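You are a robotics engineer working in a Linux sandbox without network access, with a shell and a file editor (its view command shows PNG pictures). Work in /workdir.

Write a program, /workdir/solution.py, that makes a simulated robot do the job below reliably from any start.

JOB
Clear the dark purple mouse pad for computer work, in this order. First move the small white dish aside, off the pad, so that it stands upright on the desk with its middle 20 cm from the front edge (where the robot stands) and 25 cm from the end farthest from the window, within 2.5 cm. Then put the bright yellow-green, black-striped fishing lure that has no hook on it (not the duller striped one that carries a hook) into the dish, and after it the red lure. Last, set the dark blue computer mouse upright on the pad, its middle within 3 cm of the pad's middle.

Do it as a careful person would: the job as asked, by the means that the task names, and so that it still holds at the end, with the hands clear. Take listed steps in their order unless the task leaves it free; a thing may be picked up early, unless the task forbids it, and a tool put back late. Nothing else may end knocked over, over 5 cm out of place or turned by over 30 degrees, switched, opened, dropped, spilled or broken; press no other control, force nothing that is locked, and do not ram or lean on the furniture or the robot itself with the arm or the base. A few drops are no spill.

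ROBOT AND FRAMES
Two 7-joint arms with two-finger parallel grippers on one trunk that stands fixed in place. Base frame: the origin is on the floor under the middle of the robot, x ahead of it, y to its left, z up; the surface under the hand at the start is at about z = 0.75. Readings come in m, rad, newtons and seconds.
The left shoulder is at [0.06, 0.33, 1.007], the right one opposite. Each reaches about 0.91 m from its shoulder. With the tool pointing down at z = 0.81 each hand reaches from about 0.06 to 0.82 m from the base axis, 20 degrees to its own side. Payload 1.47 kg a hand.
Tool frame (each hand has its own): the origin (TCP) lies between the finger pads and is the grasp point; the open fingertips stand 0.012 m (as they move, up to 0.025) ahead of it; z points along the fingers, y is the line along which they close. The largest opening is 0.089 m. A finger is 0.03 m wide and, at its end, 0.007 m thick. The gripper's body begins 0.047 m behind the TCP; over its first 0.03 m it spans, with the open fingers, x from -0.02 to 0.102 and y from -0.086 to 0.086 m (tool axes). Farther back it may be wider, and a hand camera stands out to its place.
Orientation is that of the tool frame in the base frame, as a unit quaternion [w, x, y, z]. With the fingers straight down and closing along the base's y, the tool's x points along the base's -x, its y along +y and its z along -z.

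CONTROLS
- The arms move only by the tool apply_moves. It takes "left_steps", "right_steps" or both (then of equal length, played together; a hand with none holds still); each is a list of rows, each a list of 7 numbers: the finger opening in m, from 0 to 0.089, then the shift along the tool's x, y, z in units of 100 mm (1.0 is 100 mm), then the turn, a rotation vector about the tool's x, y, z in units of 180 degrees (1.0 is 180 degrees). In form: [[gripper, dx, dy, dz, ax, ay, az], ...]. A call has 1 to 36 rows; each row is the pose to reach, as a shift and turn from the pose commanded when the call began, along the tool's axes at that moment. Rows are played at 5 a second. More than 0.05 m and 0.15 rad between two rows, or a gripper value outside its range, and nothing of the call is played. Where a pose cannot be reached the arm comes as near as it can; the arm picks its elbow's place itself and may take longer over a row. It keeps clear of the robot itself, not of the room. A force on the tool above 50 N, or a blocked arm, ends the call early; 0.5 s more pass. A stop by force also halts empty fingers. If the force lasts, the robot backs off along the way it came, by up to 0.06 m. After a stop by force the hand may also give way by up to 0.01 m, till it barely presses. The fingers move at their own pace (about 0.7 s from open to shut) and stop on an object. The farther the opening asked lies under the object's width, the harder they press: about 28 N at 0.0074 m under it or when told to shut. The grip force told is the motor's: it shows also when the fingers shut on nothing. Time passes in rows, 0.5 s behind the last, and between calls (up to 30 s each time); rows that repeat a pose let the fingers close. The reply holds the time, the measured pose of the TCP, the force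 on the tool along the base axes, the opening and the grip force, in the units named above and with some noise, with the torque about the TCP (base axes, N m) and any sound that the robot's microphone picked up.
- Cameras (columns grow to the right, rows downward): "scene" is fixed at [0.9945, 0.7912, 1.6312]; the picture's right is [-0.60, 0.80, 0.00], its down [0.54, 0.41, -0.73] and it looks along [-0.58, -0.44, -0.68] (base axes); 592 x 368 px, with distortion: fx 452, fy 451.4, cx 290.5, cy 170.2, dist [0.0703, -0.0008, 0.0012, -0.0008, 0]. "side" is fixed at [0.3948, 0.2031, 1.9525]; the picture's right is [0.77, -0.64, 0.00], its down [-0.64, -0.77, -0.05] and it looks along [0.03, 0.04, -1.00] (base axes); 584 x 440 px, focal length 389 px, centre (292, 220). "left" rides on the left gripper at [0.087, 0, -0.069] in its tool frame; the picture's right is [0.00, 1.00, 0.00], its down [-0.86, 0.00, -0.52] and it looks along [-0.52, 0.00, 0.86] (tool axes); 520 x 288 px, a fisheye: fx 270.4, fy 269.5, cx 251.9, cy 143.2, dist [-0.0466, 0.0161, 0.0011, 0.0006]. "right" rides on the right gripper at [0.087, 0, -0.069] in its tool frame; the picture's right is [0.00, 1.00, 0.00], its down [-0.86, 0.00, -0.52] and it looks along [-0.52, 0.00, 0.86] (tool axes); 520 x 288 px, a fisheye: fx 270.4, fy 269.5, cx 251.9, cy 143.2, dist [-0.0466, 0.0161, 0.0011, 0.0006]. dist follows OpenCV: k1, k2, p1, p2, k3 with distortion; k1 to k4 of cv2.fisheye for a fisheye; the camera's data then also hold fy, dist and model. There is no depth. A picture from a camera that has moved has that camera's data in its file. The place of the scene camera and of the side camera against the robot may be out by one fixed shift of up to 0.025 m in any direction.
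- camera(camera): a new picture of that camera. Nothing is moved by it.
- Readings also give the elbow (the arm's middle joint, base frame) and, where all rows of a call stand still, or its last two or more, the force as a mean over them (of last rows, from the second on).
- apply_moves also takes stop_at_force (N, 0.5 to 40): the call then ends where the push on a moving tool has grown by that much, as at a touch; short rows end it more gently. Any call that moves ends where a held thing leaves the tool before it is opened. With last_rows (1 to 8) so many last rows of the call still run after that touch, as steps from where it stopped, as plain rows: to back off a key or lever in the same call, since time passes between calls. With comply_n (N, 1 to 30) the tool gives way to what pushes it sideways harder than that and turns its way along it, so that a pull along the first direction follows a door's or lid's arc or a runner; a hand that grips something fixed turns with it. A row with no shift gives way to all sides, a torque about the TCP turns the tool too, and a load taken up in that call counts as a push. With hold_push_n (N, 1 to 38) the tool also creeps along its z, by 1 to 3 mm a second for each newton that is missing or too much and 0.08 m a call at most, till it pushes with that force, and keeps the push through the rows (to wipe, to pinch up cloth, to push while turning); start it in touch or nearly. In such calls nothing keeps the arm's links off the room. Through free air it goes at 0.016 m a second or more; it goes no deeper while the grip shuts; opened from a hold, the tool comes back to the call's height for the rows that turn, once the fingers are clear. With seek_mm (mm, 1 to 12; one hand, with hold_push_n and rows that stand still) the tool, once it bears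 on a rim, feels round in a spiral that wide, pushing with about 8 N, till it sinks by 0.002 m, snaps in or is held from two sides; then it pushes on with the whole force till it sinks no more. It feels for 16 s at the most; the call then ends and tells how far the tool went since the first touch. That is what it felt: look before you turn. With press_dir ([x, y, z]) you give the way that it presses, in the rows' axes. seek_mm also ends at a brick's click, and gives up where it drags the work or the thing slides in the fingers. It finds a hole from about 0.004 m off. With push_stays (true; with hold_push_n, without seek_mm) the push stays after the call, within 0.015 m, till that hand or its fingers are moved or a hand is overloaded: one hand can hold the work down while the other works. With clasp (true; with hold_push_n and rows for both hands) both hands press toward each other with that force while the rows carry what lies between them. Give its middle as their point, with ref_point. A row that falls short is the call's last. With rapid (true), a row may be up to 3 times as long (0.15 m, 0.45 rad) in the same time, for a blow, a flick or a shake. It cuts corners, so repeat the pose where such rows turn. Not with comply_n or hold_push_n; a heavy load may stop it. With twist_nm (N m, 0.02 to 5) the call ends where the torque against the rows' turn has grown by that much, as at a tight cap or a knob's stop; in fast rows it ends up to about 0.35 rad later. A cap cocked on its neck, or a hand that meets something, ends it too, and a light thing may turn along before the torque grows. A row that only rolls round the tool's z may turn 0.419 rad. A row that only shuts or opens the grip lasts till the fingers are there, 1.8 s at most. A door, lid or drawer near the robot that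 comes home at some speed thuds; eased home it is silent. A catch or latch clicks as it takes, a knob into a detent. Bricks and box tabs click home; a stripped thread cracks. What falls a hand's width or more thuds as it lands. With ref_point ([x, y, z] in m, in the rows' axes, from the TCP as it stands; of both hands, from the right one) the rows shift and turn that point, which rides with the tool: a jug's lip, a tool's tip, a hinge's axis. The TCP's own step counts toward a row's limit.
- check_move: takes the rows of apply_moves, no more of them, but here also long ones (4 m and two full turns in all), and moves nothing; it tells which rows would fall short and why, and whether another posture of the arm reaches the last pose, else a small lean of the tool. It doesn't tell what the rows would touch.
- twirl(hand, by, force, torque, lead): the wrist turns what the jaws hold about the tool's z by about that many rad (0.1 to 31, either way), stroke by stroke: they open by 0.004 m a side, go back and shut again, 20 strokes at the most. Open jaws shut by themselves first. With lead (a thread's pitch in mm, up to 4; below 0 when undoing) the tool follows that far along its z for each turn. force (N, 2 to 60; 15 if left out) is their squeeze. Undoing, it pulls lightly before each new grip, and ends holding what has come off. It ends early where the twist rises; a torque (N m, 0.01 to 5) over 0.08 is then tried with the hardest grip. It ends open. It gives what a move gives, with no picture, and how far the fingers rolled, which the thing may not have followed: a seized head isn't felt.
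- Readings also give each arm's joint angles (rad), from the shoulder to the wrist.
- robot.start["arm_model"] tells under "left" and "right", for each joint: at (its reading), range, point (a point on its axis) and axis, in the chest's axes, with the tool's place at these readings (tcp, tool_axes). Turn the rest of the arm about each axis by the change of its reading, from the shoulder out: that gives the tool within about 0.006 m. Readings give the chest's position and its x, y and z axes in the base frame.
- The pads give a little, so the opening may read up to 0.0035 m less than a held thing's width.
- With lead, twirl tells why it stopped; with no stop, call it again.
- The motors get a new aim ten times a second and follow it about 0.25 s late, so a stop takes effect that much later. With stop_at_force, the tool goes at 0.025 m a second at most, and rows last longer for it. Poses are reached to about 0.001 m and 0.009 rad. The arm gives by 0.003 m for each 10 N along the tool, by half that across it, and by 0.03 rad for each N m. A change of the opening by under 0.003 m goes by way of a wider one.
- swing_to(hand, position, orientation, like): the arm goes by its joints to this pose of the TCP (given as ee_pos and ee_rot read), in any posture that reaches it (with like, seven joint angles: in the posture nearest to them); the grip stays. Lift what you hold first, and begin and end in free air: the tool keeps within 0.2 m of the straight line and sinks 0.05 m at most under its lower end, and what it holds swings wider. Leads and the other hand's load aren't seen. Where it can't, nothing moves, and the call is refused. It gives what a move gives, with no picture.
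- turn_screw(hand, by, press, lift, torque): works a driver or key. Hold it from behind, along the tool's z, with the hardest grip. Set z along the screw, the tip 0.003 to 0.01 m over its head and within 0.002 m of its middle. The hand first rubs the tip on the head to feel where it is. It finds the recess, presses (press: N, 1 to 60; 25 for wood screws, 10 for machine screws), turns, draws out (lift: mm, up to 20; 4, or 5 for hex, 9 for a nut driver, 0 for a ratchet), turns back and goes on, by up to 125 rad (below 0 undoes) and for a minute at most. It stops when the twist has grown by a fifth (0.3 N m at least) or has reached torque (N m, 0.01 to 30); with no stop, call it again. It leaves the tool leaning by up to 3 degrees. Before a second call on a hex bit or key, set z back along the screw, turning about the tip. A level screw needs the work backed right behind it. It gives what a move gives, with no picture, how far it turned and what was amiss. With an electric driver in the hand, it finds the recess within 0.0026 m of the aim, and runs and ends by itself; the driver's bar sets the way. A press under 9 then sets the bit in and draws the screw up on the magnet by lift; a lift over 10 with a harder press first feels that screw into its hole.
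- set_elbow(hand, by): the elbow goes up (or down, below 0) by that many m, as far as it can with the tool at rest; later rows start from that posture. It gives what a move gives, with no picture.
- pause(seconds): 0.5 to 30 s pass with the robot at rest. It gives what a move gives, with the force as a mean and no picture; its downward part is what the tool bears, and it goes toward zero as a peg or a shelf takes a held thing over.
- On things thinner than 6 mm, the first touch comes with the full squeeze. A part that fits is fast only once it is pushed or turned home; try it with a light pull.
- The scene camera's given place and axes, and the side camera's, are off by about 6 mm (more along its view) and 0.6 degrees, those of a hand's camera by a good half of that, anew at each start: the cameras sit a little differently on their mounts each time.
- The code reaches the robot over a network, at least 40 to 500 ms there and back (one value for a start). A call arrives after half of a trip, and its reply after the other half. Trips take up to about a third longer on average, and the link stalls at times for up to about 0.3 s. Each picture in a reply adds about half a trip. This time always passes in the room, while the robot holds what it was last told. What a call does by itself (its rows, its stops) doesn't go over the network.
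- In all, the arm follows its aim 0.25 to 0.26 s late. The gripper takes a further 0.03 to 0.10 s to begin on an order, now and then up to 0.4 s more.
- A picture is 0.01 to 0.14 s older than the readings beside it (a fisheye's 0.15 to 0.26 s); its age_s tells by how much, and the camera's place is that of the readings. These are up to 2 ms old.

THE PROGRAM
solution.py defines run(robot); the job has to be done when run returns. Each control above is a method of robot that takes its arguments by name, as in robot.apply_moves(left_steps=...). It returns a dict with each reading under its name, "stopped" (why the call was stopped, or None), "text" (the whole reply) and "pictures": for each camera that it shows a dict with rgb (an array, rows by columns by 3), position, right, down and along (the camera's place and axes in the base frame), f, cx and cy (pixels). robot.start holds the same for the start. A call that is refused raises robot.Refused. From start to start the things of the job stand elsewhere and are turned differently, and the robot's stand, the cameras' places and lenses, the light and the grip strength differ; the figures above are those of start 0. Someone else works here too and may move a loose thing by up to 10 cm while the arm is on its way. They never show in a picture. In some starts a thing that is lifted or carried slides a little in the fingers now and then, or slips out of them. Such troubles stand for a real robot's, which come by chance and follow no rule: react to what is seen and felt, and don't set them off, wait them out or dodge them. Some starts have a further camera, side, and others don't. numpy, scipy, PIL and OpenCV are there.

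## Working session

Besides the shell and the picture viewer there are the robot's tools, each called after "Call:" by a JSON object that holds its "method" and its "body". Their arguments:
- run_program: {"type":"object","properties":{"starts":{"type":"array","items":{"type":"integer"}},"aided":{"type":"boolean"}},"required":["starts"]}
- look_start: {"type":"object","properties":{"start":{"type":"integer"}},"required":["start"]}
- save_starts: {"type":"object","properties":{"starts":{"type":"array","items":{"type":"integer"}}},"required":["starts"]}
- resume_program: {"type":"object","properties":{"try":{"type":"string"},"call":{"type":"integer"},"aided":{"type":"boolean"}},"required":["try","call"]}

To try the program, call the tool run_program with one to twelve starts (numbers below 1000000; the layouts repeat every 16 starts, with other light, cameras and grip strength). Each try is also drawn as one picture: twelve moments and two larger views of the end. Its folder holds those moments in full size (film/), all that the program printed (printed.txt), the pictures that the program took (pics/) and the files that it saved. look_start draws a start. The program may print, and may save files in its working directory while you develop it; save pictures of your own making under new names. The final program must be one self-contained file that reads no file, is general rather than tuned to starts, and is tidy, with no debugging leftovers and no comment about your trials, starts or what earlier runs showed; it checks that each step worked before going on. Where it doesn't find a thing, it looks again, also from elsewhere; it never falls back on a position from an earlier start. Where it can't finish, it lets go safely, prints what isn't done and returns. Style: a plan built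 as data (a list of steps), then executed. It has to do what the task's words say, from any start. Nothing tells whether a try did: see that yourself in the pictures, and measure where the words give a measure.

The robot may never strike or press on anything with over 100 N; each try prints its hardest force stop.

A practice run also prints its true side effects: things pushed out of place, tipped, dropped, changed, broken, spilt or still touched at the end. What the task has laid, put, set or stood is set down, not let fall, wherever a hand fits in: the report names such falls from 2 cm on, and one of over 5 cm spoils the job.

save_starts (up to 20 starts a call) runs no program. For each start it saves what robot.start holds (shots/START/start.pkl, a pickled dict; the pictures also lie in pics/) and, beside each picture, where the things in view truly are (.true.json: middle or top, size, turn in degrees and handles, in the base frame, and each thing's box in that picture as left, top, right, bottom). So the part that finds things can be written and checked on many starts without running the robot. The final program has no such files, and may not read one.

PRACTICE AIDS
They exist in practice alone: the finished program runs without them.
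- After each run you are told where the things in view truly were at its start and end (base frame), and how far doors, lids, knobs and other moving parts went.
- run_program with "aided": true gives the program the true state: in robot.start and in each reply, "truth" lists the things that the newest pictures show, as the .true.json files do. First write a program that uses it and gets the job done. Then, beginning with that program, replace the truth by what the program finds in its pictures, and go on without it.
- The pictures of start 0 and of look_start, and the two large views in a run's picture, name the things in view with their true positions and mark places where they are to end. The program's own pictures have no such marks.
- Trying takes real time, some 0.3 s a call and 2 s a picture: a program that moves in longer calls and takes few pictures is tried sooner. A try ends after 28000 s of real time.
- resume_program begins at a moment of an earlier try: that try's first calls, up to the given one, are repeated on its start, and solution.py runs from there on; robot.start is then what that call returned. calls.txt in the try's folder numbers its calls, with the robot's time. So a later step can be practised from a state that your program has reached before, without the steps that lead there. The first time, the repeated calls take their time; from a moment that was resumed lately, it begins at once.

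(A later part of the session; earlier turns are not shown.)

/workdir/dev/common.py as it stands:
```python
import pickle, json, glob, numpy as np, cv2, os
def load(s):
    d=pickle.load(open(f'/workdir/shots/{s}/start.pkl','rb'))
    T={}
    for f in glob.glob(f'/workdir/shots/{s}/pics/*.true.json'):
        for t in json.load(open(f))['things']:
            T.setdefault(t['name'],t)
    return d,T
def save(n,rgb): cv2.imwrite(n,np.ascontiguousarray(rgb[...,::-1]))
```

```bash
cd /workdir; python3 - <<'E'
import sys; sys.path.insert(0,'dev')
from common import *
for k in range(4):
    ims=[]
    for s in range(4*k,4*k+4):
        d,T=load(s)
        p=d['pictures']['scene']
        im=cv2.resize(p['rgb'],(888,552),interpolation=cv2.INTER_CUBIC)
        cv2.putText(im,str(s),(10,30),0,1,(255,255,0),2)
        ims.append(im)
        print(s,p['rgb'].shape,p['position'],p['along'],p['f'],d['pictures']['left']['rgb'].shape,d['pictures']['left']['f'],d['pictures']['left'].get('model'), d['pictures'].get('side',{}).get('position'))
    save(f'dev/m{k}.png',np.vstack([np.hstack(ims[:2]),np.hstack(ims[2:])]))
E
```

```text
0 (368, 592, 3) [0.9945 0.7912 1.6312] [-0.5849 -0.4437 -0.679 ] 452.0 (288, 520, 3) 270.4 fisheye [0.3948 0.2031 1.9525]
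1 (368, 592, 3) [ 0.7545 -0.6514  1.443 ] [-0.3349  0.6517 -0.6805] 382.5 (288, 520, 3) 270.4 fisheye [0.5497 0.2143 1.9714]
2 (368, 592, 3) [1.4352 0.3236 1.8401] [-0.7133 -0.0494 -0.6991] 518.9 (288, 520, 3) 270.4 fisheye [0.3457 0.5095 1.929 ]
3 (368, 592, 3) [1.1762 0.0876 1.5945] [-0.6654  0.1271 -0.7356] 427.6 (288, 520, 3) 270.4 fisheye [0.5062 0.362  1.9584]
4 (368, 592, 3) [1.1421 0.1382 1.6417] [-0.655  -0.0061 -0.7556] 418.0 (288, 520, 3) 270.4 fisheye [ 0.3412 -0.1328  1.8956]
5 (368, 592, 3) [ 0.9642 -0.3139  1.5586] [-0.5511  0.3902 -0.7376] 429.3 (288, 520, 3) 270.4 fisheye [0.61   0.3075 1.9504]
6 (368, 592, 3) [ 1.1172 -0.0632  1.632 ] [-0.618   0.1628 -0.7691] 405.1 (288, 520, 3) 270.4 fisheye [ 0.3831 -0.0815  1.9173]
7 (368, 592, 3) [1.4036 0.0064 1.8584] [-0.6741  0.1315 -0.7268] 518.9 (288, 520, 3) 270.4 fisheye [0.179  0.11   1.9241]
8 (368, 592, 3) [ 0.7844 -0.2519  1.7803] [-0.3579  0.2823 -0.8901] 408.4 (288, 520, 3) 270.4 fisheye [0.9092 0.3695 2.2484]
9 (368, 592, 3) [ 1.1302 -0.0495  1.599 ] [-0.6401  0.1894 -0.7446] 401.5 (288, 520, 3) 270.4 fisheye [0.1058 0.3157 1.916 ]
10 (368, 592, 3) [0.8533 0.8127 1.6936] [-0.4484 -0.4782 -0.7552] 497.1 (288, 520, 3) 270.4 fisheye [2.0000e-04 1.5520e-01 1.8728e+00]
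11 (368, 592, 3) [ 0.9547 -0.3978  1.5386] [-0.5164  0.4604 -0.7221] 409.5 (288, 520, 3) 270.4 fisheye [0.3742 0.0836 1.9396]
12 (368, 592, 3) [1.3716 0.0871 1.4514] [-0.7994  0.092  -0.5937] 480.2 (288, 520, 3) 270.4 fisheye [ 0.6848 -0.0816  1.8892]
13 (368, 592, 3) [0.9999 0.5225 1.7779] [-0.5543 -0.2337 -0.7988] 486.0 (288, 520, 3) 270.4 fisheye [0.3552 0.3224 1.9684]
14 (368, 592, 3) [1.1026 0.6444 1.6448] [-0.6372 -0.3548 -0.6841] 503.6 (288, 520, 3) 270.4 fisheye [0.5008 0.4073 1.9501]
15 (368, 592, 3) [1.0608 0.6499 1.676 ] [-0.6324 -0.3047 -0.7122] 518.8 (288, 520, 3) 270.4 fisheye [ 0.4098 -0.0042  1.9343]
```

View /workdir/dev/m0.png

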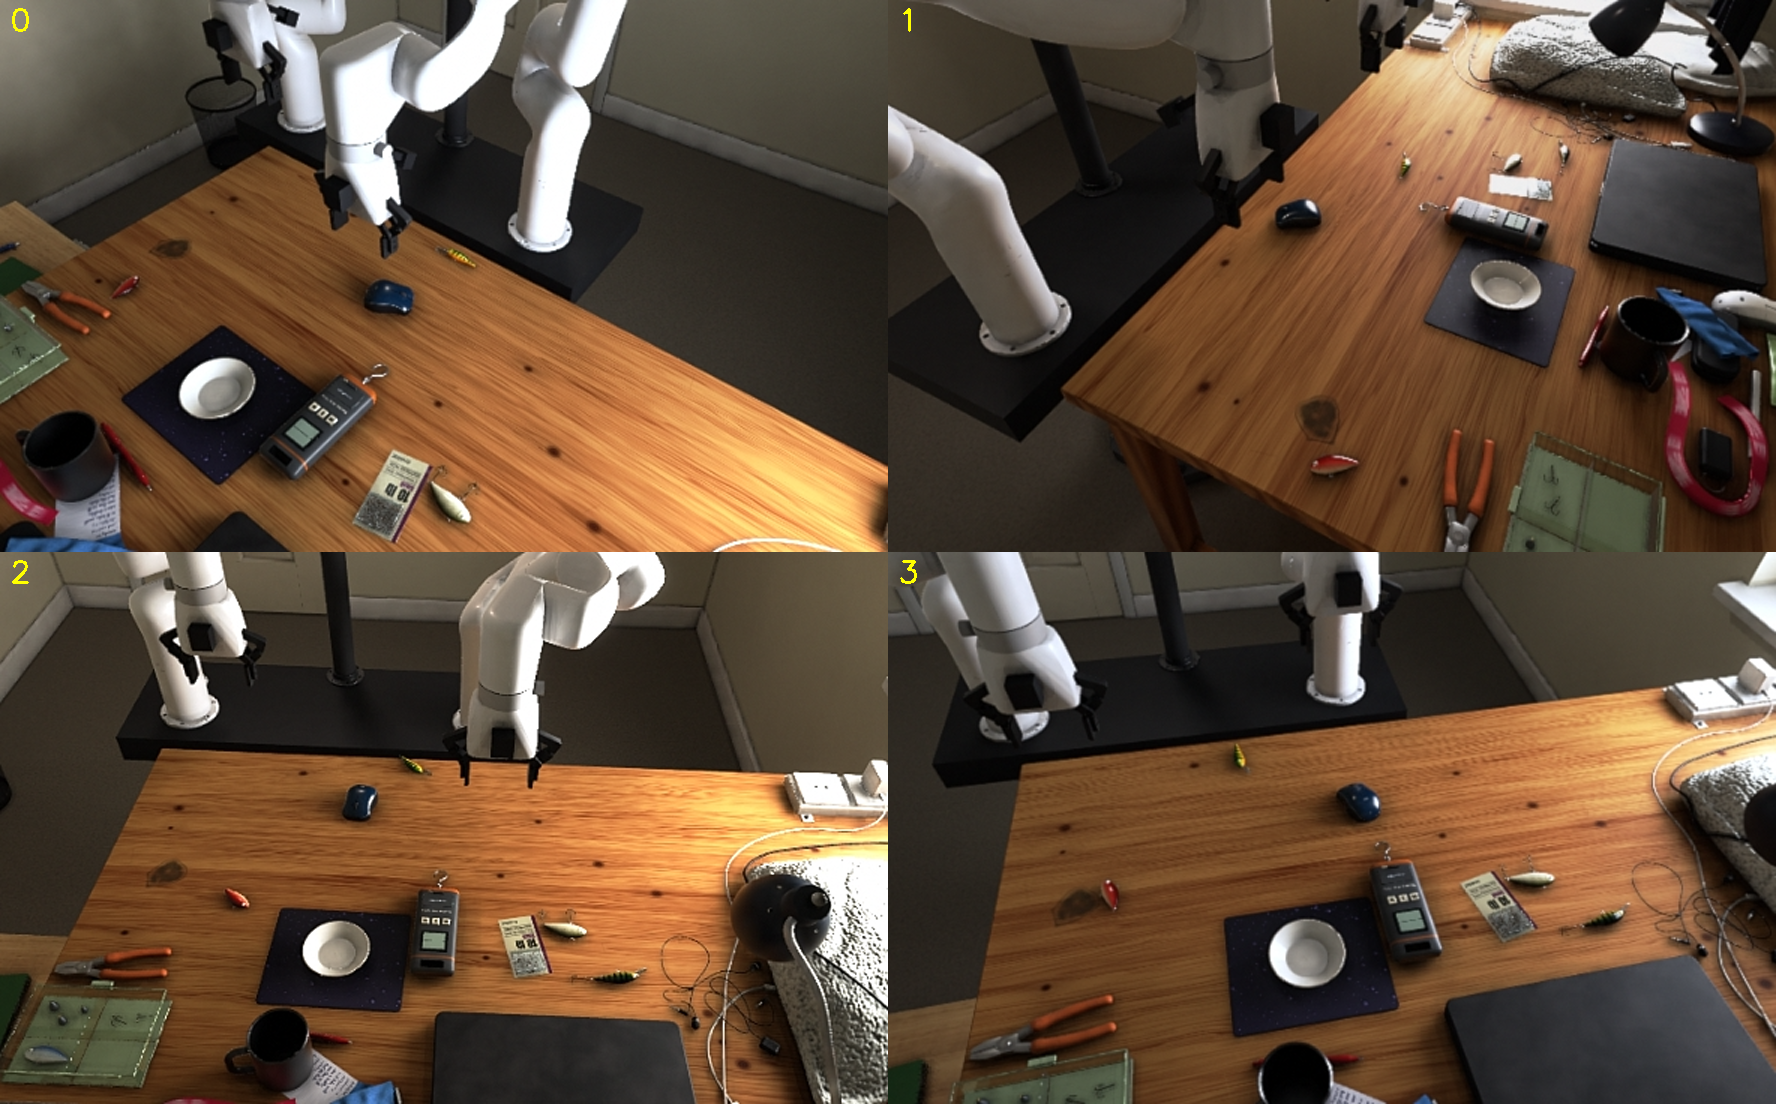

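View /workdir/dev/m1.png

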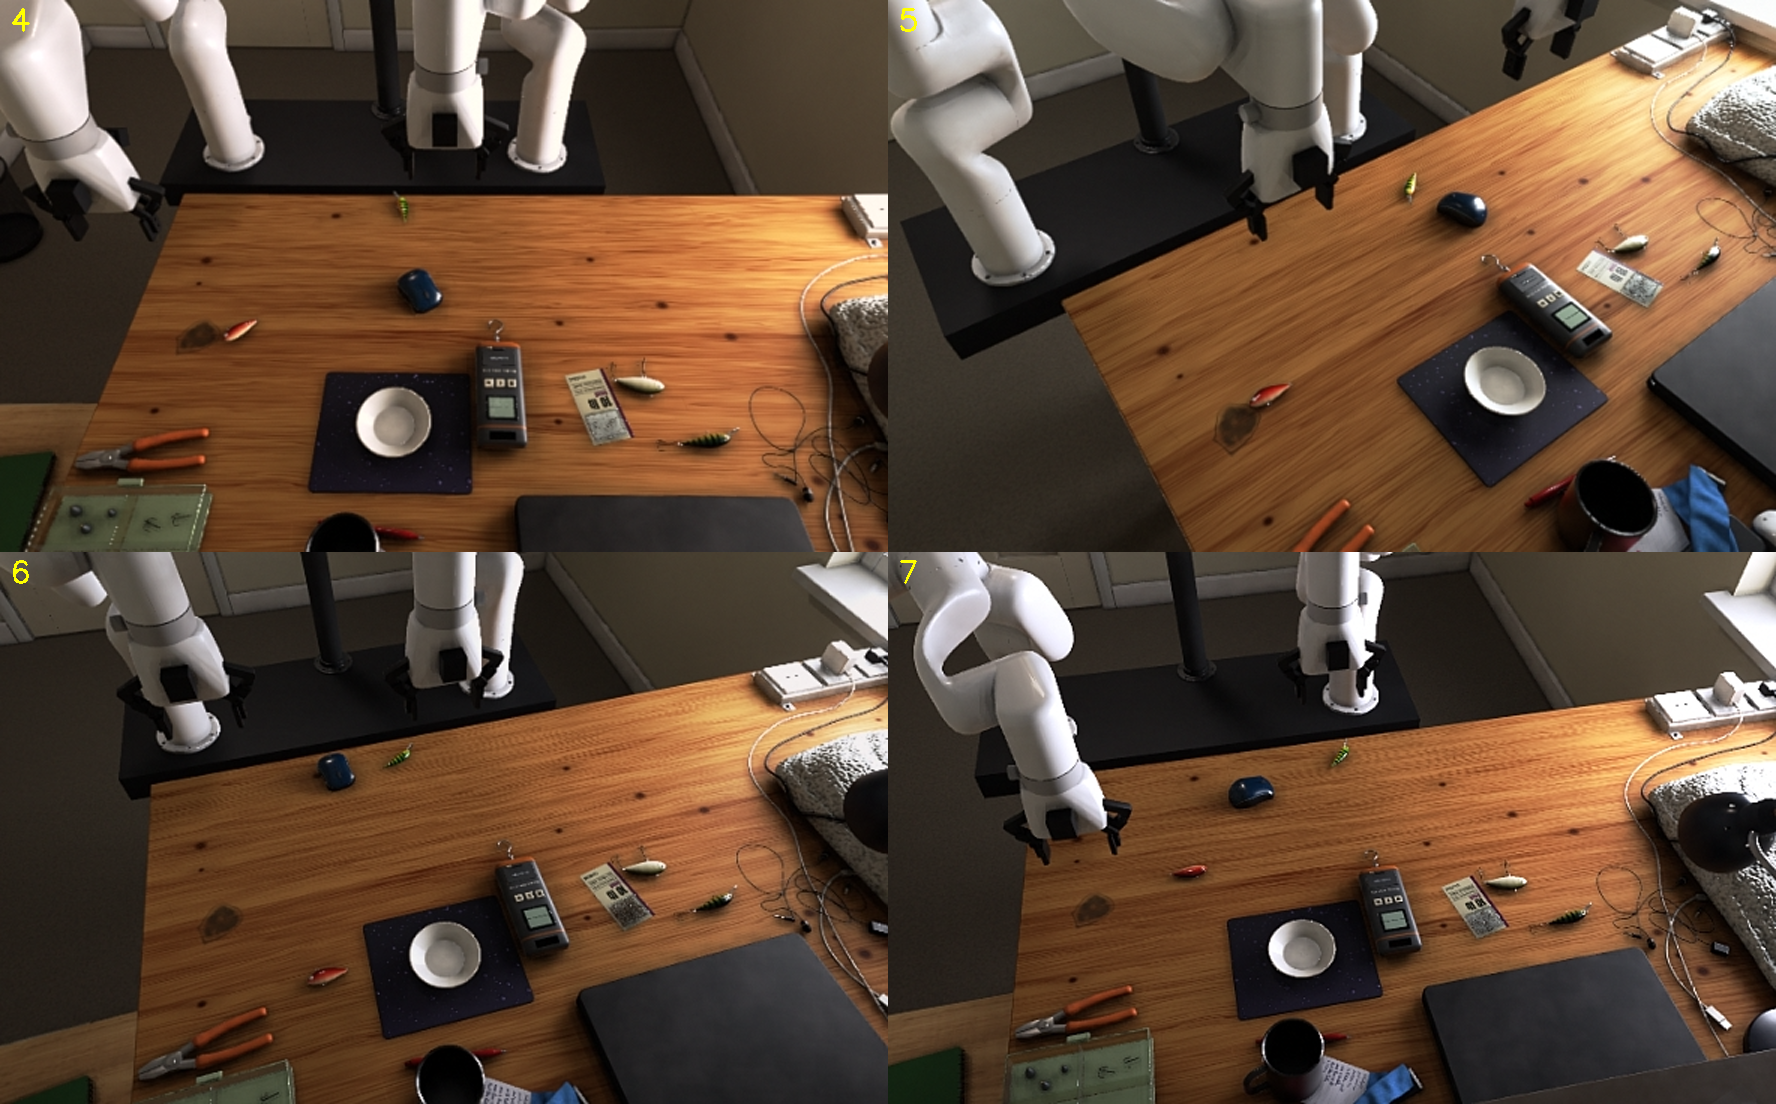

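View /workdir/dev/m2.png

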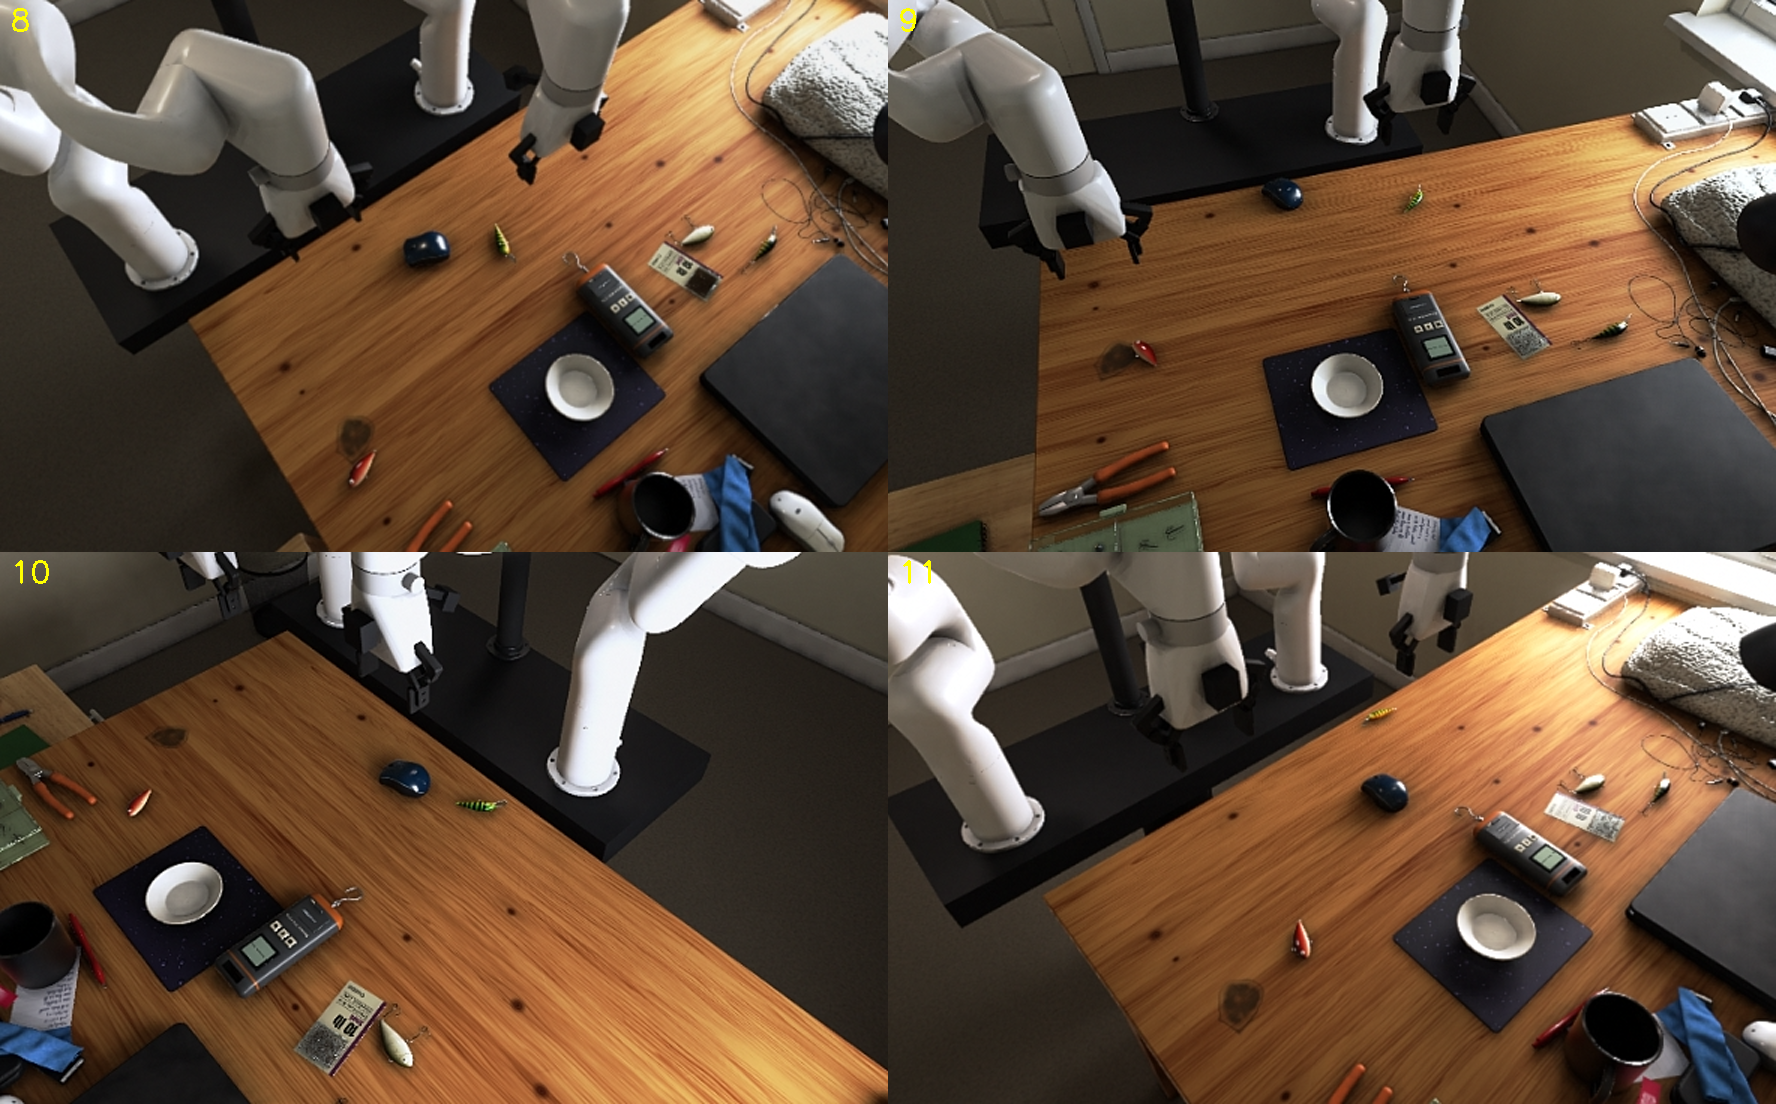

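View /workdir/dev/m3.png

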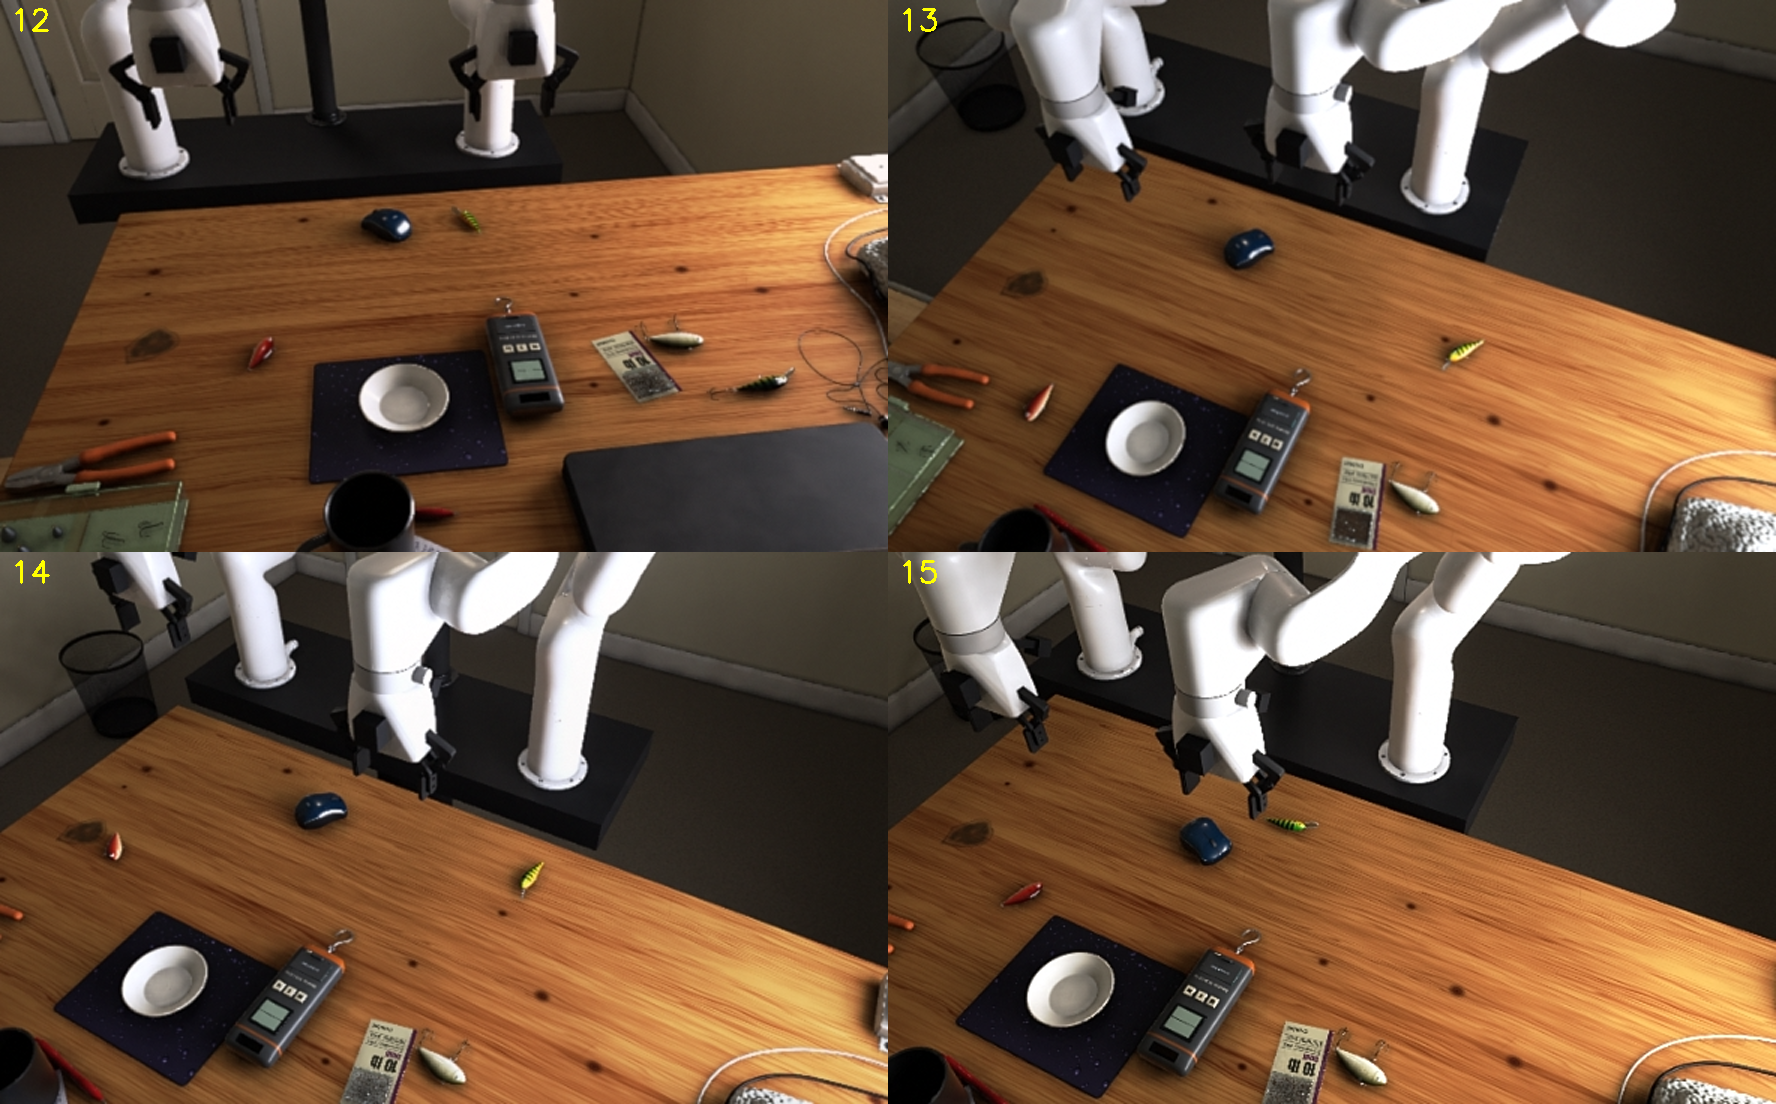

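```bash
cd /workdir; cat > dev/lib0.py <<'E'
import numpy as np, cv2, pickle
from scipy.spatial.transform import Rotation as Rot
def q2R(q): return Rot.from_quat([q[1],q[2],q[3],q[0]]).as_matrix()
def R2q(R):
    x,y,z,w=Rot.from_matrix(R).as_quat(); return [float(w),float(x),float(y),float(z)]
DOWN=np.diag([-1.,1,-1])
def rz(a): return Rot.from_rotvec([0,0,a]).as_matrix()
def ori(yaw,lean=0,lean_dir=0):
    # fingers lean toward heading lean_dir
    ax=np.array([np.sin(lean_dir),-np.cos(lean_dir),0])
    return Rot.from_rotvec(ax*lean).as_matrix()@rz(yaw)@DOWN
class B:
    def __init__(s,robot):
        s.r=robot; s.last=robot.start; s.grip={'left':0.089,'right':0.089}
    def pose(s,h): return np.array(s.last[h+'_ee_pos']),q2R(s.last[h+'_ee_rot'])
    def rows(s,h,way,grip=None,step=0.04,turn=0.13):
        p0,R0=s.pose(h); g=s.grip[h] if grip is None else grip
        rows=[];p,R=p0,R0
        for p1,R1 in way:
            p1=np.array(p1,float)
            rv=Rot.from_matrix(R.T@R1).as_rotvec()
            n=int(max(1,np.ceil(np.linalg.norm(p1-p)/step),np.ceil(np.linalg.norm(rv)/turn)))
            for i in range(1,n+1):
                pi=p+(p1-p)*i/n; Ri=R@Rot.from_rotvec(rv*i/n).as_matrix()
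                rows.append([g,*(R0.T@(pi-p0)*10),*(Rot.from_matrix(R0.T@Ri).as_rotvec()/np.pi)])
            p,R=p1,R1
        return [[float(v) for v in r] for r in rows]
    def go(s,h,p,R,grip=None,step=0.04,turn=0.13,hold=0,**k):
        while True:
            rows=s.rows(h,[(p,R)],grip,step,turn)
            if len(rows)+hold<=36: break
            s.last=s.r.apply_moves(**{h+'_steps':rows[:30]},**k)
            if s.last['stopped']: return s.last
        rows+=[rows[-1]]*hold
        if grip is not None: s.grip[h]=grip
        s.last=s.r.apply_moves(**{h+'_steps':rows},**k)
        pp,RR=s.pose(h)
        print(h,'go',np.round(p,3),'err',np.round((pp-p)*1000,1),round(float(np.linalg.norm(Rot.from_matrix(RR.T@R).as_rotvec())),3),'j',s.last[h+'_joint angles'],'F',s.last[h+'_contact_force'],'w',s.last[h+'_grip_width'],s.last[h+'_finger_force'],'t',s.last['clock'],s.last['stopped'],list(s.last.get('pictures',{})))
        return s.last
    def cam(s,c):
        s.last=s.r.camera(camera=c); return s.last['pictures'][c]
    def truth(s,n):
        for t in s.r.start['truth']:
            if t['name']==n: return t
E
cat dev/lib0.py > solution.py; cat >> solution.py <<'E'
def run(robot):
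    b=B(robot)
    print(type(robot.start['truth']), str(robot.start['truth'])[:300])
    D=np.array(b.truth('trinket dish')['centre']); L=np.array(b.truth('lime lure')['centre']); M=np.array(b.truth('computer mouse')['centre']); Rd=np.array(b.truth('red lure')['centre'])
    r=robot.check_move(left_steps=b.rows('left',[([0.8,0.0,0.8],ori(0))])); print(r)
    r=robot.check_move(left_steps=b.rows('left',[([0.5,0.2,0.9],ori(-1.5))])); print(r['text'])
    r=robot.check_move(left_steps=b.rows('left',[([0.5,0.2,0.9],ori(1.5))])); print(r['text'])
    r=b.go('right',[0.45,-0.3,1.0],ori(0)); print(r['text'])
    r=robot.camera(camera='right'); print(r['text'], list(r))
    b.go('right',[Rd[0],Rd[1],0.86],ori(0)); b.cam('right')
    b.go('right',[Rd[0],Rd[1],0.80],ori(0)); b.cam('right')
    b.go('right',[0.35,-0.3,1.0],ori(0));
    b.go('right',[0.35,-0.3,1.0],ori(-1.57)); b.cam('right')
    b.go('left',[M[0],M[1],0.88],ori(1.57)); b.cam('left')
    b.go('left',[M[0],M[1],0.83],ori(1.57)); b.cam('left')
    b.go('left',[L[0],L[1],0.86],ori(2.8)); b.cam('left')
    b.go('left',[L[0],L[1],0.80],ori(2.8)); b.cam('left')
    b.go('left',[0.4,0.25,0.95],ori(2.8)); 
    b.go('left',[D[0]-0.03,D[1],0.92],ori(2.8,0.2,0)); b.cam('left')
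    b.go('left',[D[0]-0.03,D[1],0.83],ori(2.8,0.2,0)); b.cam('left');b.cam('scene')
    b.go('left',[D[0]-0.1,D[1],0.9],ori(1.5)); 
    b.go('left',[D[0]-0.12,D[1],0.83],ori(0.0,0.3,0)); b.cam('left')
    b.go('left',[D[0]-0.12,D[1]-0.02,0.81],ori(0.0,0.45,0)); b.cam('left');b.cam('scene')
    b.go('left',[D[0]-0.2,D[1],0.95],ori(0.0))
E
```

```text
(no output)
```

Call:
{"method": "run_program", "body": {"starts": [0], "aided": true}}

```text
start 0: the program crashed; ended at 6 s after 7 calls; force stops 0; side effects: none; picture: runs/002_start0/film.png
truly, at the start (base frame, m): trinket dish middle [0.709, 0.156, 0.765], turned -90.0 degrees; desk front top [0.335, 0.32, 0.75], turned -90.0 degrees; lime lure middle [0.236, 0.257, 0.756], turned 89.0 degrees; red lure middle [0.664, -0.153, 0.756], turned 10.0 degrees; computer mouse middle [0.402, 0.227, 0.769], turned 29.0 degrees; mouse pad middle [0.709, 0.156, 0.751], turned -90.0 degrees; scroll wheel middle [0.39, 0.249, 0.771], turned to 0.0 degrees (shut 0.0, open 360.0); scale hook middle [0.531, 0.317, 0.757], turned to -0.1 degrees (shut -100.0, open 100.0); battery lid middle [0.6, 0.316, 0.778], turned to -0.0 degrees (shut 0.0, open 120.0); scale unit button middle [0.648, 0.298, 0.78], slid to -0.0 (shut 0.0, open 0.002); scale zero button middle [0.648, 0.315, 0.78], slid to -0.0 (shut 0.0, open 0.002); scale power button middle [0.649, 0.333, 0.78], slid to -0.0 (shut 0.0, open 0.002); fish scale middle [0.655, 0.315, 0.764], turned -91.0 degrees; small link pack middle [0.667, 0.466, 0.754], turned -77.0 degrees; link pack lid middle [0.703, 0.471, 0.76], turned to -0.0 degrees (shut 0.0, open 170.0); treble hook middle [0.6, 0.546, 0.757], turned 170.0 degrees
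truly, at the end (base frame, m): trinket dish middle [0.709, 0.156, 0.765], turned -90.0 degrees; desk front top [0.335, 0.32, 0.75], turned -90.0 degrees; lime lure middle [0.236, 0.257, 0.756], turned 89.0 degrees; red lure middle [0.664, -0.153, 0.756], turned 10.0 degrees; computer mouse middle [0.402, 0.227, 0.769], turned 29.0 degrees; mouse pad middle [0.709, 0.156, 0.751], turned -90.0 degrees; pliers middle [0.743, -0.202, 0.758], turned -82.0 degrees; tackle box catch middle [0.802, -0.19, 0.779], turned to -0.0 degrees (shut 0.0, open 30.0); treble hook middle [0.837, -0.12, 0.76], turned -80.0 degrees; small sinker middle [0.83, -0.215, 0.762], turned -90.0 degrees; scroll wheel middle [0.39, 0.249, 0.771], turned to 0.0 degrees (shut 0.0, open 360.0); large sinker middle [0.827, -0.262, 0.765], turned -90.0 degrees; tackle box lid middle [0.874, -0.19, 0.788], turned to -0.0 degrees (shut 0.0, open 115.0); middle sinker middle [0.85, -0.24, 0.764], turned -90.0 degrees; scale hook middle [0.531, 0.317, 0.757], turned to -0.1 degrees (shut -100.0, open 100.0); tackle box middle [0.874, -0.19, 0.768], turned -90.0 degrees
truly, parts that move: scroll wheel turns from 0 (shut) to 360 (open) degrees: 0 at the start, 0 to 0 on the way, 0 at the end; scale hook turns from -100 (shut) to 100 (open) degrees: -0.1 at the start, -0.1 to -0.1 on the way, -0.1 at the end; battery lid turns from 0 (shut) to 120 (open) degrees: -0 at the start, -0 to -0 on the way, -0 at the end; scale unit button slides from 0 (shut) to 2 (open) mm: -0 at the start, -0 to -0 on the way, -0 at the end; scale zero button slides from 0 (shut) to 2 (open) mm: -0 at the start, -0 to -0 on the way, -0 at the end; scale power button slides from 0 (shut) to 2 (open) mm: -0 at the start, -0 to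 -0 on the way, -0 at the end; link pack lid turns from 0 (shut) to 170 (open) degrees: -0 at the start, -0 to -0 on the way, -0 at the end; tackle box catch turns from 0 (shut) to 30 (open) degrees: -0 at the start, -0 to -0 on the way, -0 at the end
re': [0.703, 0.471, 0.76], 'handles': [[0.724, 0.476, 0.76]], 'moves': 'turns', 'axis': [0.23, -0.97, 0.0], 'pivot': [0.681, 0.466, 0.76], 'now': -0.0, 'shut_open': [0.0, 170.0]}, {'name': 'treble hook', 'centre': [0.6, 0.546, 0.757], 'size': [0.024, 0.018, 0.016], 'yaw': 170.0, 'tilt': 2, 'foot_top_z': [0.749, 0.765]}], 'pictures': {}}
left hand would fall short: row 10, 11, 12 (row 10: joint 7 at its end (1 is at the shoulder); short by 0.008 m and 0.14 rad; another posture of the arm reaches the last pose)
every row is in reach
right go [ 0.45 -0.3   1.  ] err [-0.9 -0.3 -2. ] 0.002 j [0.443, -0.302, -0.33, 2.243, -0.103, 1.187, -2.976] F [0.6, 0.1, 0.3] w 0.0888 0.0 t 2.8 None []
clock: 2.8
left_ee_pos: [0.4732, 0.2522, 0.9756]
left_ee_rot: [0.0, 0.0, 1.0, 0.0]
left_contact_force: [0.7, 0.2, -0.8]
left_wrist_torque: [-0.02, -0.01, 0.03]
left_grip_width: 0.089
left_finger_force: 0.1
left_joint angles: [0.621, -0.183, -0.412, 2.197, -0.08, 1.115, -2.889]
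left_elbow: [0.0673, 0.3492, 1.3038]
right_ee_pos: [0.4491, -0.3003, 0.998]
right_ee_rot: [0.0, 0.0, 1.0, 0.001]
right_contact_force: [0.6, 0.1, 0.3]
right_wrist_torque: [0.0, -0.03, 0.02]
right_grip_width: 0.0888
right_finger_force: 0.0
right_joint angles: [0.443, -0.302, -0.33, 2.243, -0.103, 1.187, -2.976]
right_elbow: [0.0291, -0.3626, 1.3009]
right joints allow a turn about the tool's z of: [6.283, -0.175]
chest position: [-0.0, -0.0001, 1.0069]
chest axes: [[1.0, -0.0001, 0.0], [0.0001, 1.0, 0.0], [0.0, 0.0, 1.0]]
taken ['stopped', 'text', 'taken', 'truth', 'pictures']
right go [ 0.664 -0.153  0.86 ] err [0.7 2.4 2.4] 0.003 j [0.447, 0.658, -0.215, 1.431, 0.148, 1.068, -2.936] F [-0.3, 0.1, 0.1] w 0.0888 0.0 t 5.3 None []
Traceback (most recent call last):
  File "solution.py", line 55, in run
    b.go('right',[Rd[0],Rd[1],0.80],ori(0)); b.cam('right')
    ~~~~^^^^^^^^^^^^^^^^^^^^^^^^^^^^^^^^^^^
  File "solution.py", line 30, in go
    rows=s.rows(h,[(p,R)],grip,step,turn)
  File "solution.py", line 17, in rows
    p0,R0=s.pose(h); g=s.grip[h] if grip is None else grip
          ~~~~~~^^^
  File "solution.py", line 15, in pose
    def pose(s,h): return np.array(s.last[h+'_ee_pos']),q2R(s.last[h+'_ee_rot'])
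                                   ~~~~~~^^^^^^^^^^^^^
KeyError: 'right_ee_pos'
```

```bash
cd /workdir; sed -i "s/s.last=s.r.camera(camera=c); return s.last\['pictures'\]\[c\]/s.shot=s.r.camera(camera=c); return s.shot['pictures'][c]/" dev/lib0.py solution.py; sed -i "s/print(r)$/print(r['text'],list(r))/; /print(type(robot.start/d" solution.py; ls runs/002_start0 runs/002_start0/pics; cat runs/002_start0/calls.txt | cut -c1-200
```

```text
runs/002_start0:
calls.txt
film
film.png
pics
printed.txt
solution.py

runs/002_start0/pics:
000_left.json
000_left.png
000_right.json
000_right.png
000_scene.json
000_scene.png
000_side.json
000_side.png
005_right.json
005_right.png
008_right.json
008_right.png
1 0.2 s check_move
2 0.3 s check_move
3 0.5 s check_move
4 2.8 s apply_moves
5 2.9 s camera
6 5.3 s apply_moves
7 5.5 s camera
```

Call:
{"method": "run_program", "body": {"starts": [0], "aided": true}}

```text
start 0: the program ran to its end; ended at 40 s after 33 calls; force stops 0; side effects: none; picture: runs/003_start0/film.png
truly, at the start (base frame, m): trinket dish middle [0.709, 0.156, 0.765], turned -90.0 degrees; desk front top [0.335, 0.32, 0.75], turned -90.0 degrees; lime lure middle [0.236, 0.257, 0.756], turned 89.0 degrees; red lure middle [0.664, -0.153, 0.756], turned 10.0 degrees; computer mouse middle [0.402, 0.227, 0.769], turned 29.0 degrees; mouse pad middle [0.709, 0.156, 0.751], turned -90.0 degrees; scroll wheel middle [0.39, 0.249, 0.771], turned to 0.0 degrees (shut 0.0, open 360.0); scale hook middle [0.531, 0.317, 0.757], turned to -0.1 degrees (shut -100.0, open 100.0); battery lid middle [0.6, 0.316, 0.778], turned to -0.0 degrees (shut 0.0, open 120.0); scale unit button middle [0.648, 0.298, 0.78], slid to -0.0 (shut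 0.0, open 0.002); scale zero button middle [0.648, 0.315, 0.78], slid to -0.0 (shut 0.0, open 0.002); scale power button middle [0.649, 0.333, 0.78], slid to -0.0 (shut 0.0, open 0.002); fish scale middle [0.655, 0.315, 0.764], turned -91.0 degrees; small link pack middle [0.667, 0.466, 0.754], turned -77.0 degrees; link pack lid middle [0.703, 0.471, 0.76], turned to -0.0 degrees (shut 0.0, open 170.0); treble hook middle [0.6, 0.546, 0.757], turned 170.0 degrees
truly, at the end (base frame, m): trinket dish middle [0.709, 0.156, 0.765], turned -90.0 degrees; desk front top [0.335, 0.32, 0.75], turned -90.0 degrees; lime lure middle [0.236, 0.257, 0.756], turned 89.0 degrees; red lure middle [0.664, -0.153, 0.756], turned 10.0 degrees; computer mouse middle [0.402, 0.227, 0.769], turned 29.0 degrees; mouse pad middle [0.709, 0.156, 0.751], turned -90.0 degrees; battery lid catch middle [0.586, 0.301, 0.778], turned to -0.0 degrees (shut 0.0, open 30.0); scale ring middle [0.557, 0.316, 0.764], turned to 15.1 degrees (shut -100.0, open 100.0); battery lid middle [0.6, 0.316, 0.778], turned to -0.0 degrees (shut 0.0, open 120.0); load stem middle [0.568, 0.316, 0.764], slid to -0.0 (shut -0.001, open 0.006); scale hook middle [0.531, 0.317, 0.757], turned to -0.1 degrees (shut -100.0, open 100.0); scale unit button middle [0.648, 0.298, 0.78], slid to -0.0 (shut 0.0, open 0.002); scale zero button middle [0.648, 0.315, 0.78], slid to -0.0 (shut 0.0, open 0.002); scale power button middle [0.649, 0.333, 0.78], slid to -0.0 (shut 0.0, open 0.002); fish scale middle [0.655, 0.315, 0.764], turned -91.0 degrees; pen middle [0.854, 0.132, 0.755], turned -98.0 degrees
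truly, parts that move: scroll wheel turns from 0 (shut) to 360 (open) degrees: 0 at the start, 0 to 0 on the way, 0 at the end; scale hook turns from -100 (shut) to 100 (open) degrees: -0.1 at the start, -0.1 to -0.1 on the way, -0.1 at the end; battery lid turns from 0 (shut) to 120 (open) degrees: -0 at the start, -0 to -0 on the way, -0 at the end; scale unit button slides from 0 (shut) to 2 (open) mm: -0 at the start, -0 to -0 on the way, -0 at the end; scale zero button slides from 0 (shut) to 2 (open) mm: -0 at the start, -0 to -0 on the way, -0 at the end; scale power button slides from 0 (shut) to 2 (open) mm: -0 at the start, -0 to -0 on the way, -0 at the end; link pack lid turns from 0 (shut) to 170 (open) degrees: -0 at the start, -0 to -0 on the way, -0 at the end; tackle box catch turns from 0 (shut) to 30 (open) degrees: -0 at the start, -0 to -0 on the way, -0 at the end

chest position: [-0.0, -0.0001, 1.0069]
chest axes: [[1.0, 0.0, 0.0], [0.0, 1.0, 0.0], [0.0, 0.0, 1.0]]
taken ['stopped', 'text', 'taken', 'truth', 'pictures']
right go [ 0.664 -0.153  0.86 ] err [0.2 2.3 2.1] 0.003 j [0.447, 0.656, -0.215, 1.436, 0.148, 1.066, -2.936] F [-0.2, 0.1, 0.1] w 0.0888 0.0 t 5.2 None []
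right go [ 0.664 -0.153  0.8  ] err [ 1.3 -2.1  1.1] 0.002 j [0.449, 0.737, -0.218, 1.489, 0.182, 0.935, -2.965] F [0.4, -1.3, 0.8] w 0.0888 0.0 t 6.5 None []
right go [ 0.35 -0.3   1.  ] err [-2.1 -1.3 -3.1] 0.004 j [0.443, -0.686, -0.276, 2.525, -0.18, 1.285, -2.862] F [0.1, -0.6, 0.3] w 0.0888 0.0 t 9.6 None []
right go [ 0.35 -0.3   1.  ] err [2.8 1.1 0.8] 0.005 j [0.096, -0.632, 0.009, 2.501, 0.003, 1.276, -1.47] F [0.1, 0.7, -0.7] w 0.0888 0.0 t 12.9 None []
left go [0.402 0.227 0.88 ] err [-1.7  0.8  0.6] 0.003 j [0.459, -0.262, -0.168, 2.576, -0.058, 0.826, -1.232] F [-0.4, 0.6, -0.8] w 0.089 0.2 t 16.5 None []
left go [0.402 0.227 0.83 ] err [-0.8 -0.4 -1.2] 0.006 j [0.466, -0.129, -0.175, 2.628, -0.035, 0.644, -1.251] F [0.4, 0.5, -0.1] w 0.089 0.0 t 17.8 None []
left go [0.236 0.257 0.86 ] err [ 1.3 -1.2 -0.2] 0.007 j [0.307, -1.023, 0.12, 3.098, 0.113, 1.061, -0.03] F [0.3, -0.9, -0.5] w 0.089 0.1 t 20.8 None []
left go [0.236 0.257 0.8  ] err [ 0.4  0.5 -2.7] 0.005 j [1.112, -1.171, -1.121, 3.117, -1.108, 1.183, 0.742] F [1.1, -0.5, -0.2] w 0.089 0.2 t 23.2 None []
left go [0.4  0.25 0.95] err [1.8 2.6 3.7] 0.006 j [1.55, -0.953, -1.045, 2.398, -0.792, 1.419, 0.571] F [0.9, -0.4, 0.3] w 0.089 0.1 t 25.3 None []
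left go [0.679 0.156 0.92 ] err [-4.   0.4  1.9] 0.008 j [2.583, -0.904, -1.871, 1.529, -1.031, 1.227, 0.496] F [0.0, 0.2, -1.1] w 0.089 0.1 t 27.6 None []
left go [0.679 0.156 0.83 ] err [ 3.5 -0.7 -0.3] 0.004 j [2.62, -1.026, -1.986, 1.574, -1.157, 1.082, 0.555] F [0.6, -0.1, -0.1] w 0.089 0.1 t 29.4 None []
left go [0.609 0.156 0.9  ] err [-1.2  0.9 -1.3] 0.006 j [2.482, -1.028, -1.698, 1.628, -1.025, 1.429, -0.744] F [0.0, -0.2, -0.6] w 0.089 0.0 t 33.0 None []
left go [0.589 0.156 0.83 ] err [ 1.7 -0.7  0.2] 0.005 j [2.299, -1.124, -1.684, 2.03, -1.501, 1.164, -1.936] F [-0.8, 0.6, 0.9] w 0.089 0.0 t 36.1 None []
left go [0.589 0.136 0.81 ] err [ 0.  -0.1 -1.5] 0.004 j [2.327, -1.112, -1.754, 2.112, -1.728, 1.065, -1.74] F [-0.7, 0.1, 0.1] w 0.089 0.0 t 37.4 None []
left go [0.509 0.156 0.95 ] err [ 1.6 -0.5 -1.5] 0.007 j [2.231, -1.031, -1.382, 1.944, -1.009, 1.532, -2.072] F [-0.6, 0.9, 0.5] w 0.089 0.1 t 39.6 None []
```

```bash
cd /workdir; head -8 runs/003_start0/printed.txt | cut -c1-300; ls runs/003_start0/pics/*.png; cat > dev/mont.py <<'E'
import sys,cv2,numpy as np,os
out=sys.argv[1]; cols=int(sys.argv[2]); W=int(sys.argv[3]); fs=sys.argv[4:]
ims=[]
for f in fs:
    im=cv2.imread(f); H=int(W*0.6)
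    s=min(W/im.shape[1],H/im.shape[0]); im=cv2.resize(im,None,fx=s,fy=s,interpolation=cv2.INTER_CUBIC if s>1 else cv2.INTER_AREA)
    c=np.zeros((H,W,3),np.uint8); c[:im.shape[0],:im.shape[1]]=im[:H,:W]
    cv2.putText(c,os.path.basename(f)[:-4],(4,14),0,0.5,(0,255,255),1); ims.append(c)
while len(ims)%cols: ims.append(ims[0]*0)
cv2.imwrite(out,np.vstack([np.hstack(ims[i:i+cols]) for i in range(0,len(ims),cols)]))
E
python3 dev/mont.py dev/a.png 3 620 $(ls runs/003_start0/pics/*.png | grep -v 000_ | tail -n +2)
```

```text
left hand would fall short: row 10, 11, 12 (row 10: the arm is stretched; short by 0.025 m and 0.0 rad; no clear posture reaches the last pose from here) ['stopped', 'text', 'left hand would fall short', 'truth', 'pictures']
left hand would fall short: row 10, 11, 12 (row 10: joint 7 at its end (1 is at the shoulder); short by 0.008 m and 0.14 rad; another posture of the arm reaches the last pose)
every row is in reach
right go [ 0.45 -0.3   1.  ] err [-0.9  0.  -1.4] 0.002 j [0.443, -0.302, -0.33, 2.243, -0.101, 1.189, -2.976] F [0.5, 0.2, 0.3] w 0.0888 0.0 t 2.6 None []
clock: 2.6
left_ee_pos: [0.4732, 0.2523, 0.9756]
left_ee_rot: [0.0, 0.0, 1.0, 0.0]
left_contact_force: [0.7, 0.2, -0.8]
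runs/003_start0/pics/000_left.png
runs/003_start0/pics/000_right.png
runs/003_start0/pics/000_scene.png
runs/003_start0/pics/000_side.png
runs/003_start0/pics/005_right.png
runs/003_start0/pics/008_right.png
runs/003_start0/pics/010_right.png
runs/003_start0/pics/014_right.png
runs/003_start0/pics/016_left.png
runs/003_start0/pics/018_left.png
runs/003_start0/pics/021_left.png
runs/003_start0/pics/023_left.png
runs/003_start0/pics/027_left.png
runs/003_start0/pics/029_left.png
runs/003_start0/pics/030_scene.png
runs/003_start0/pics/034_left.png
runs/003_start0/pics/036_left.png
runs/003_start0/pics/037_scene.png
```

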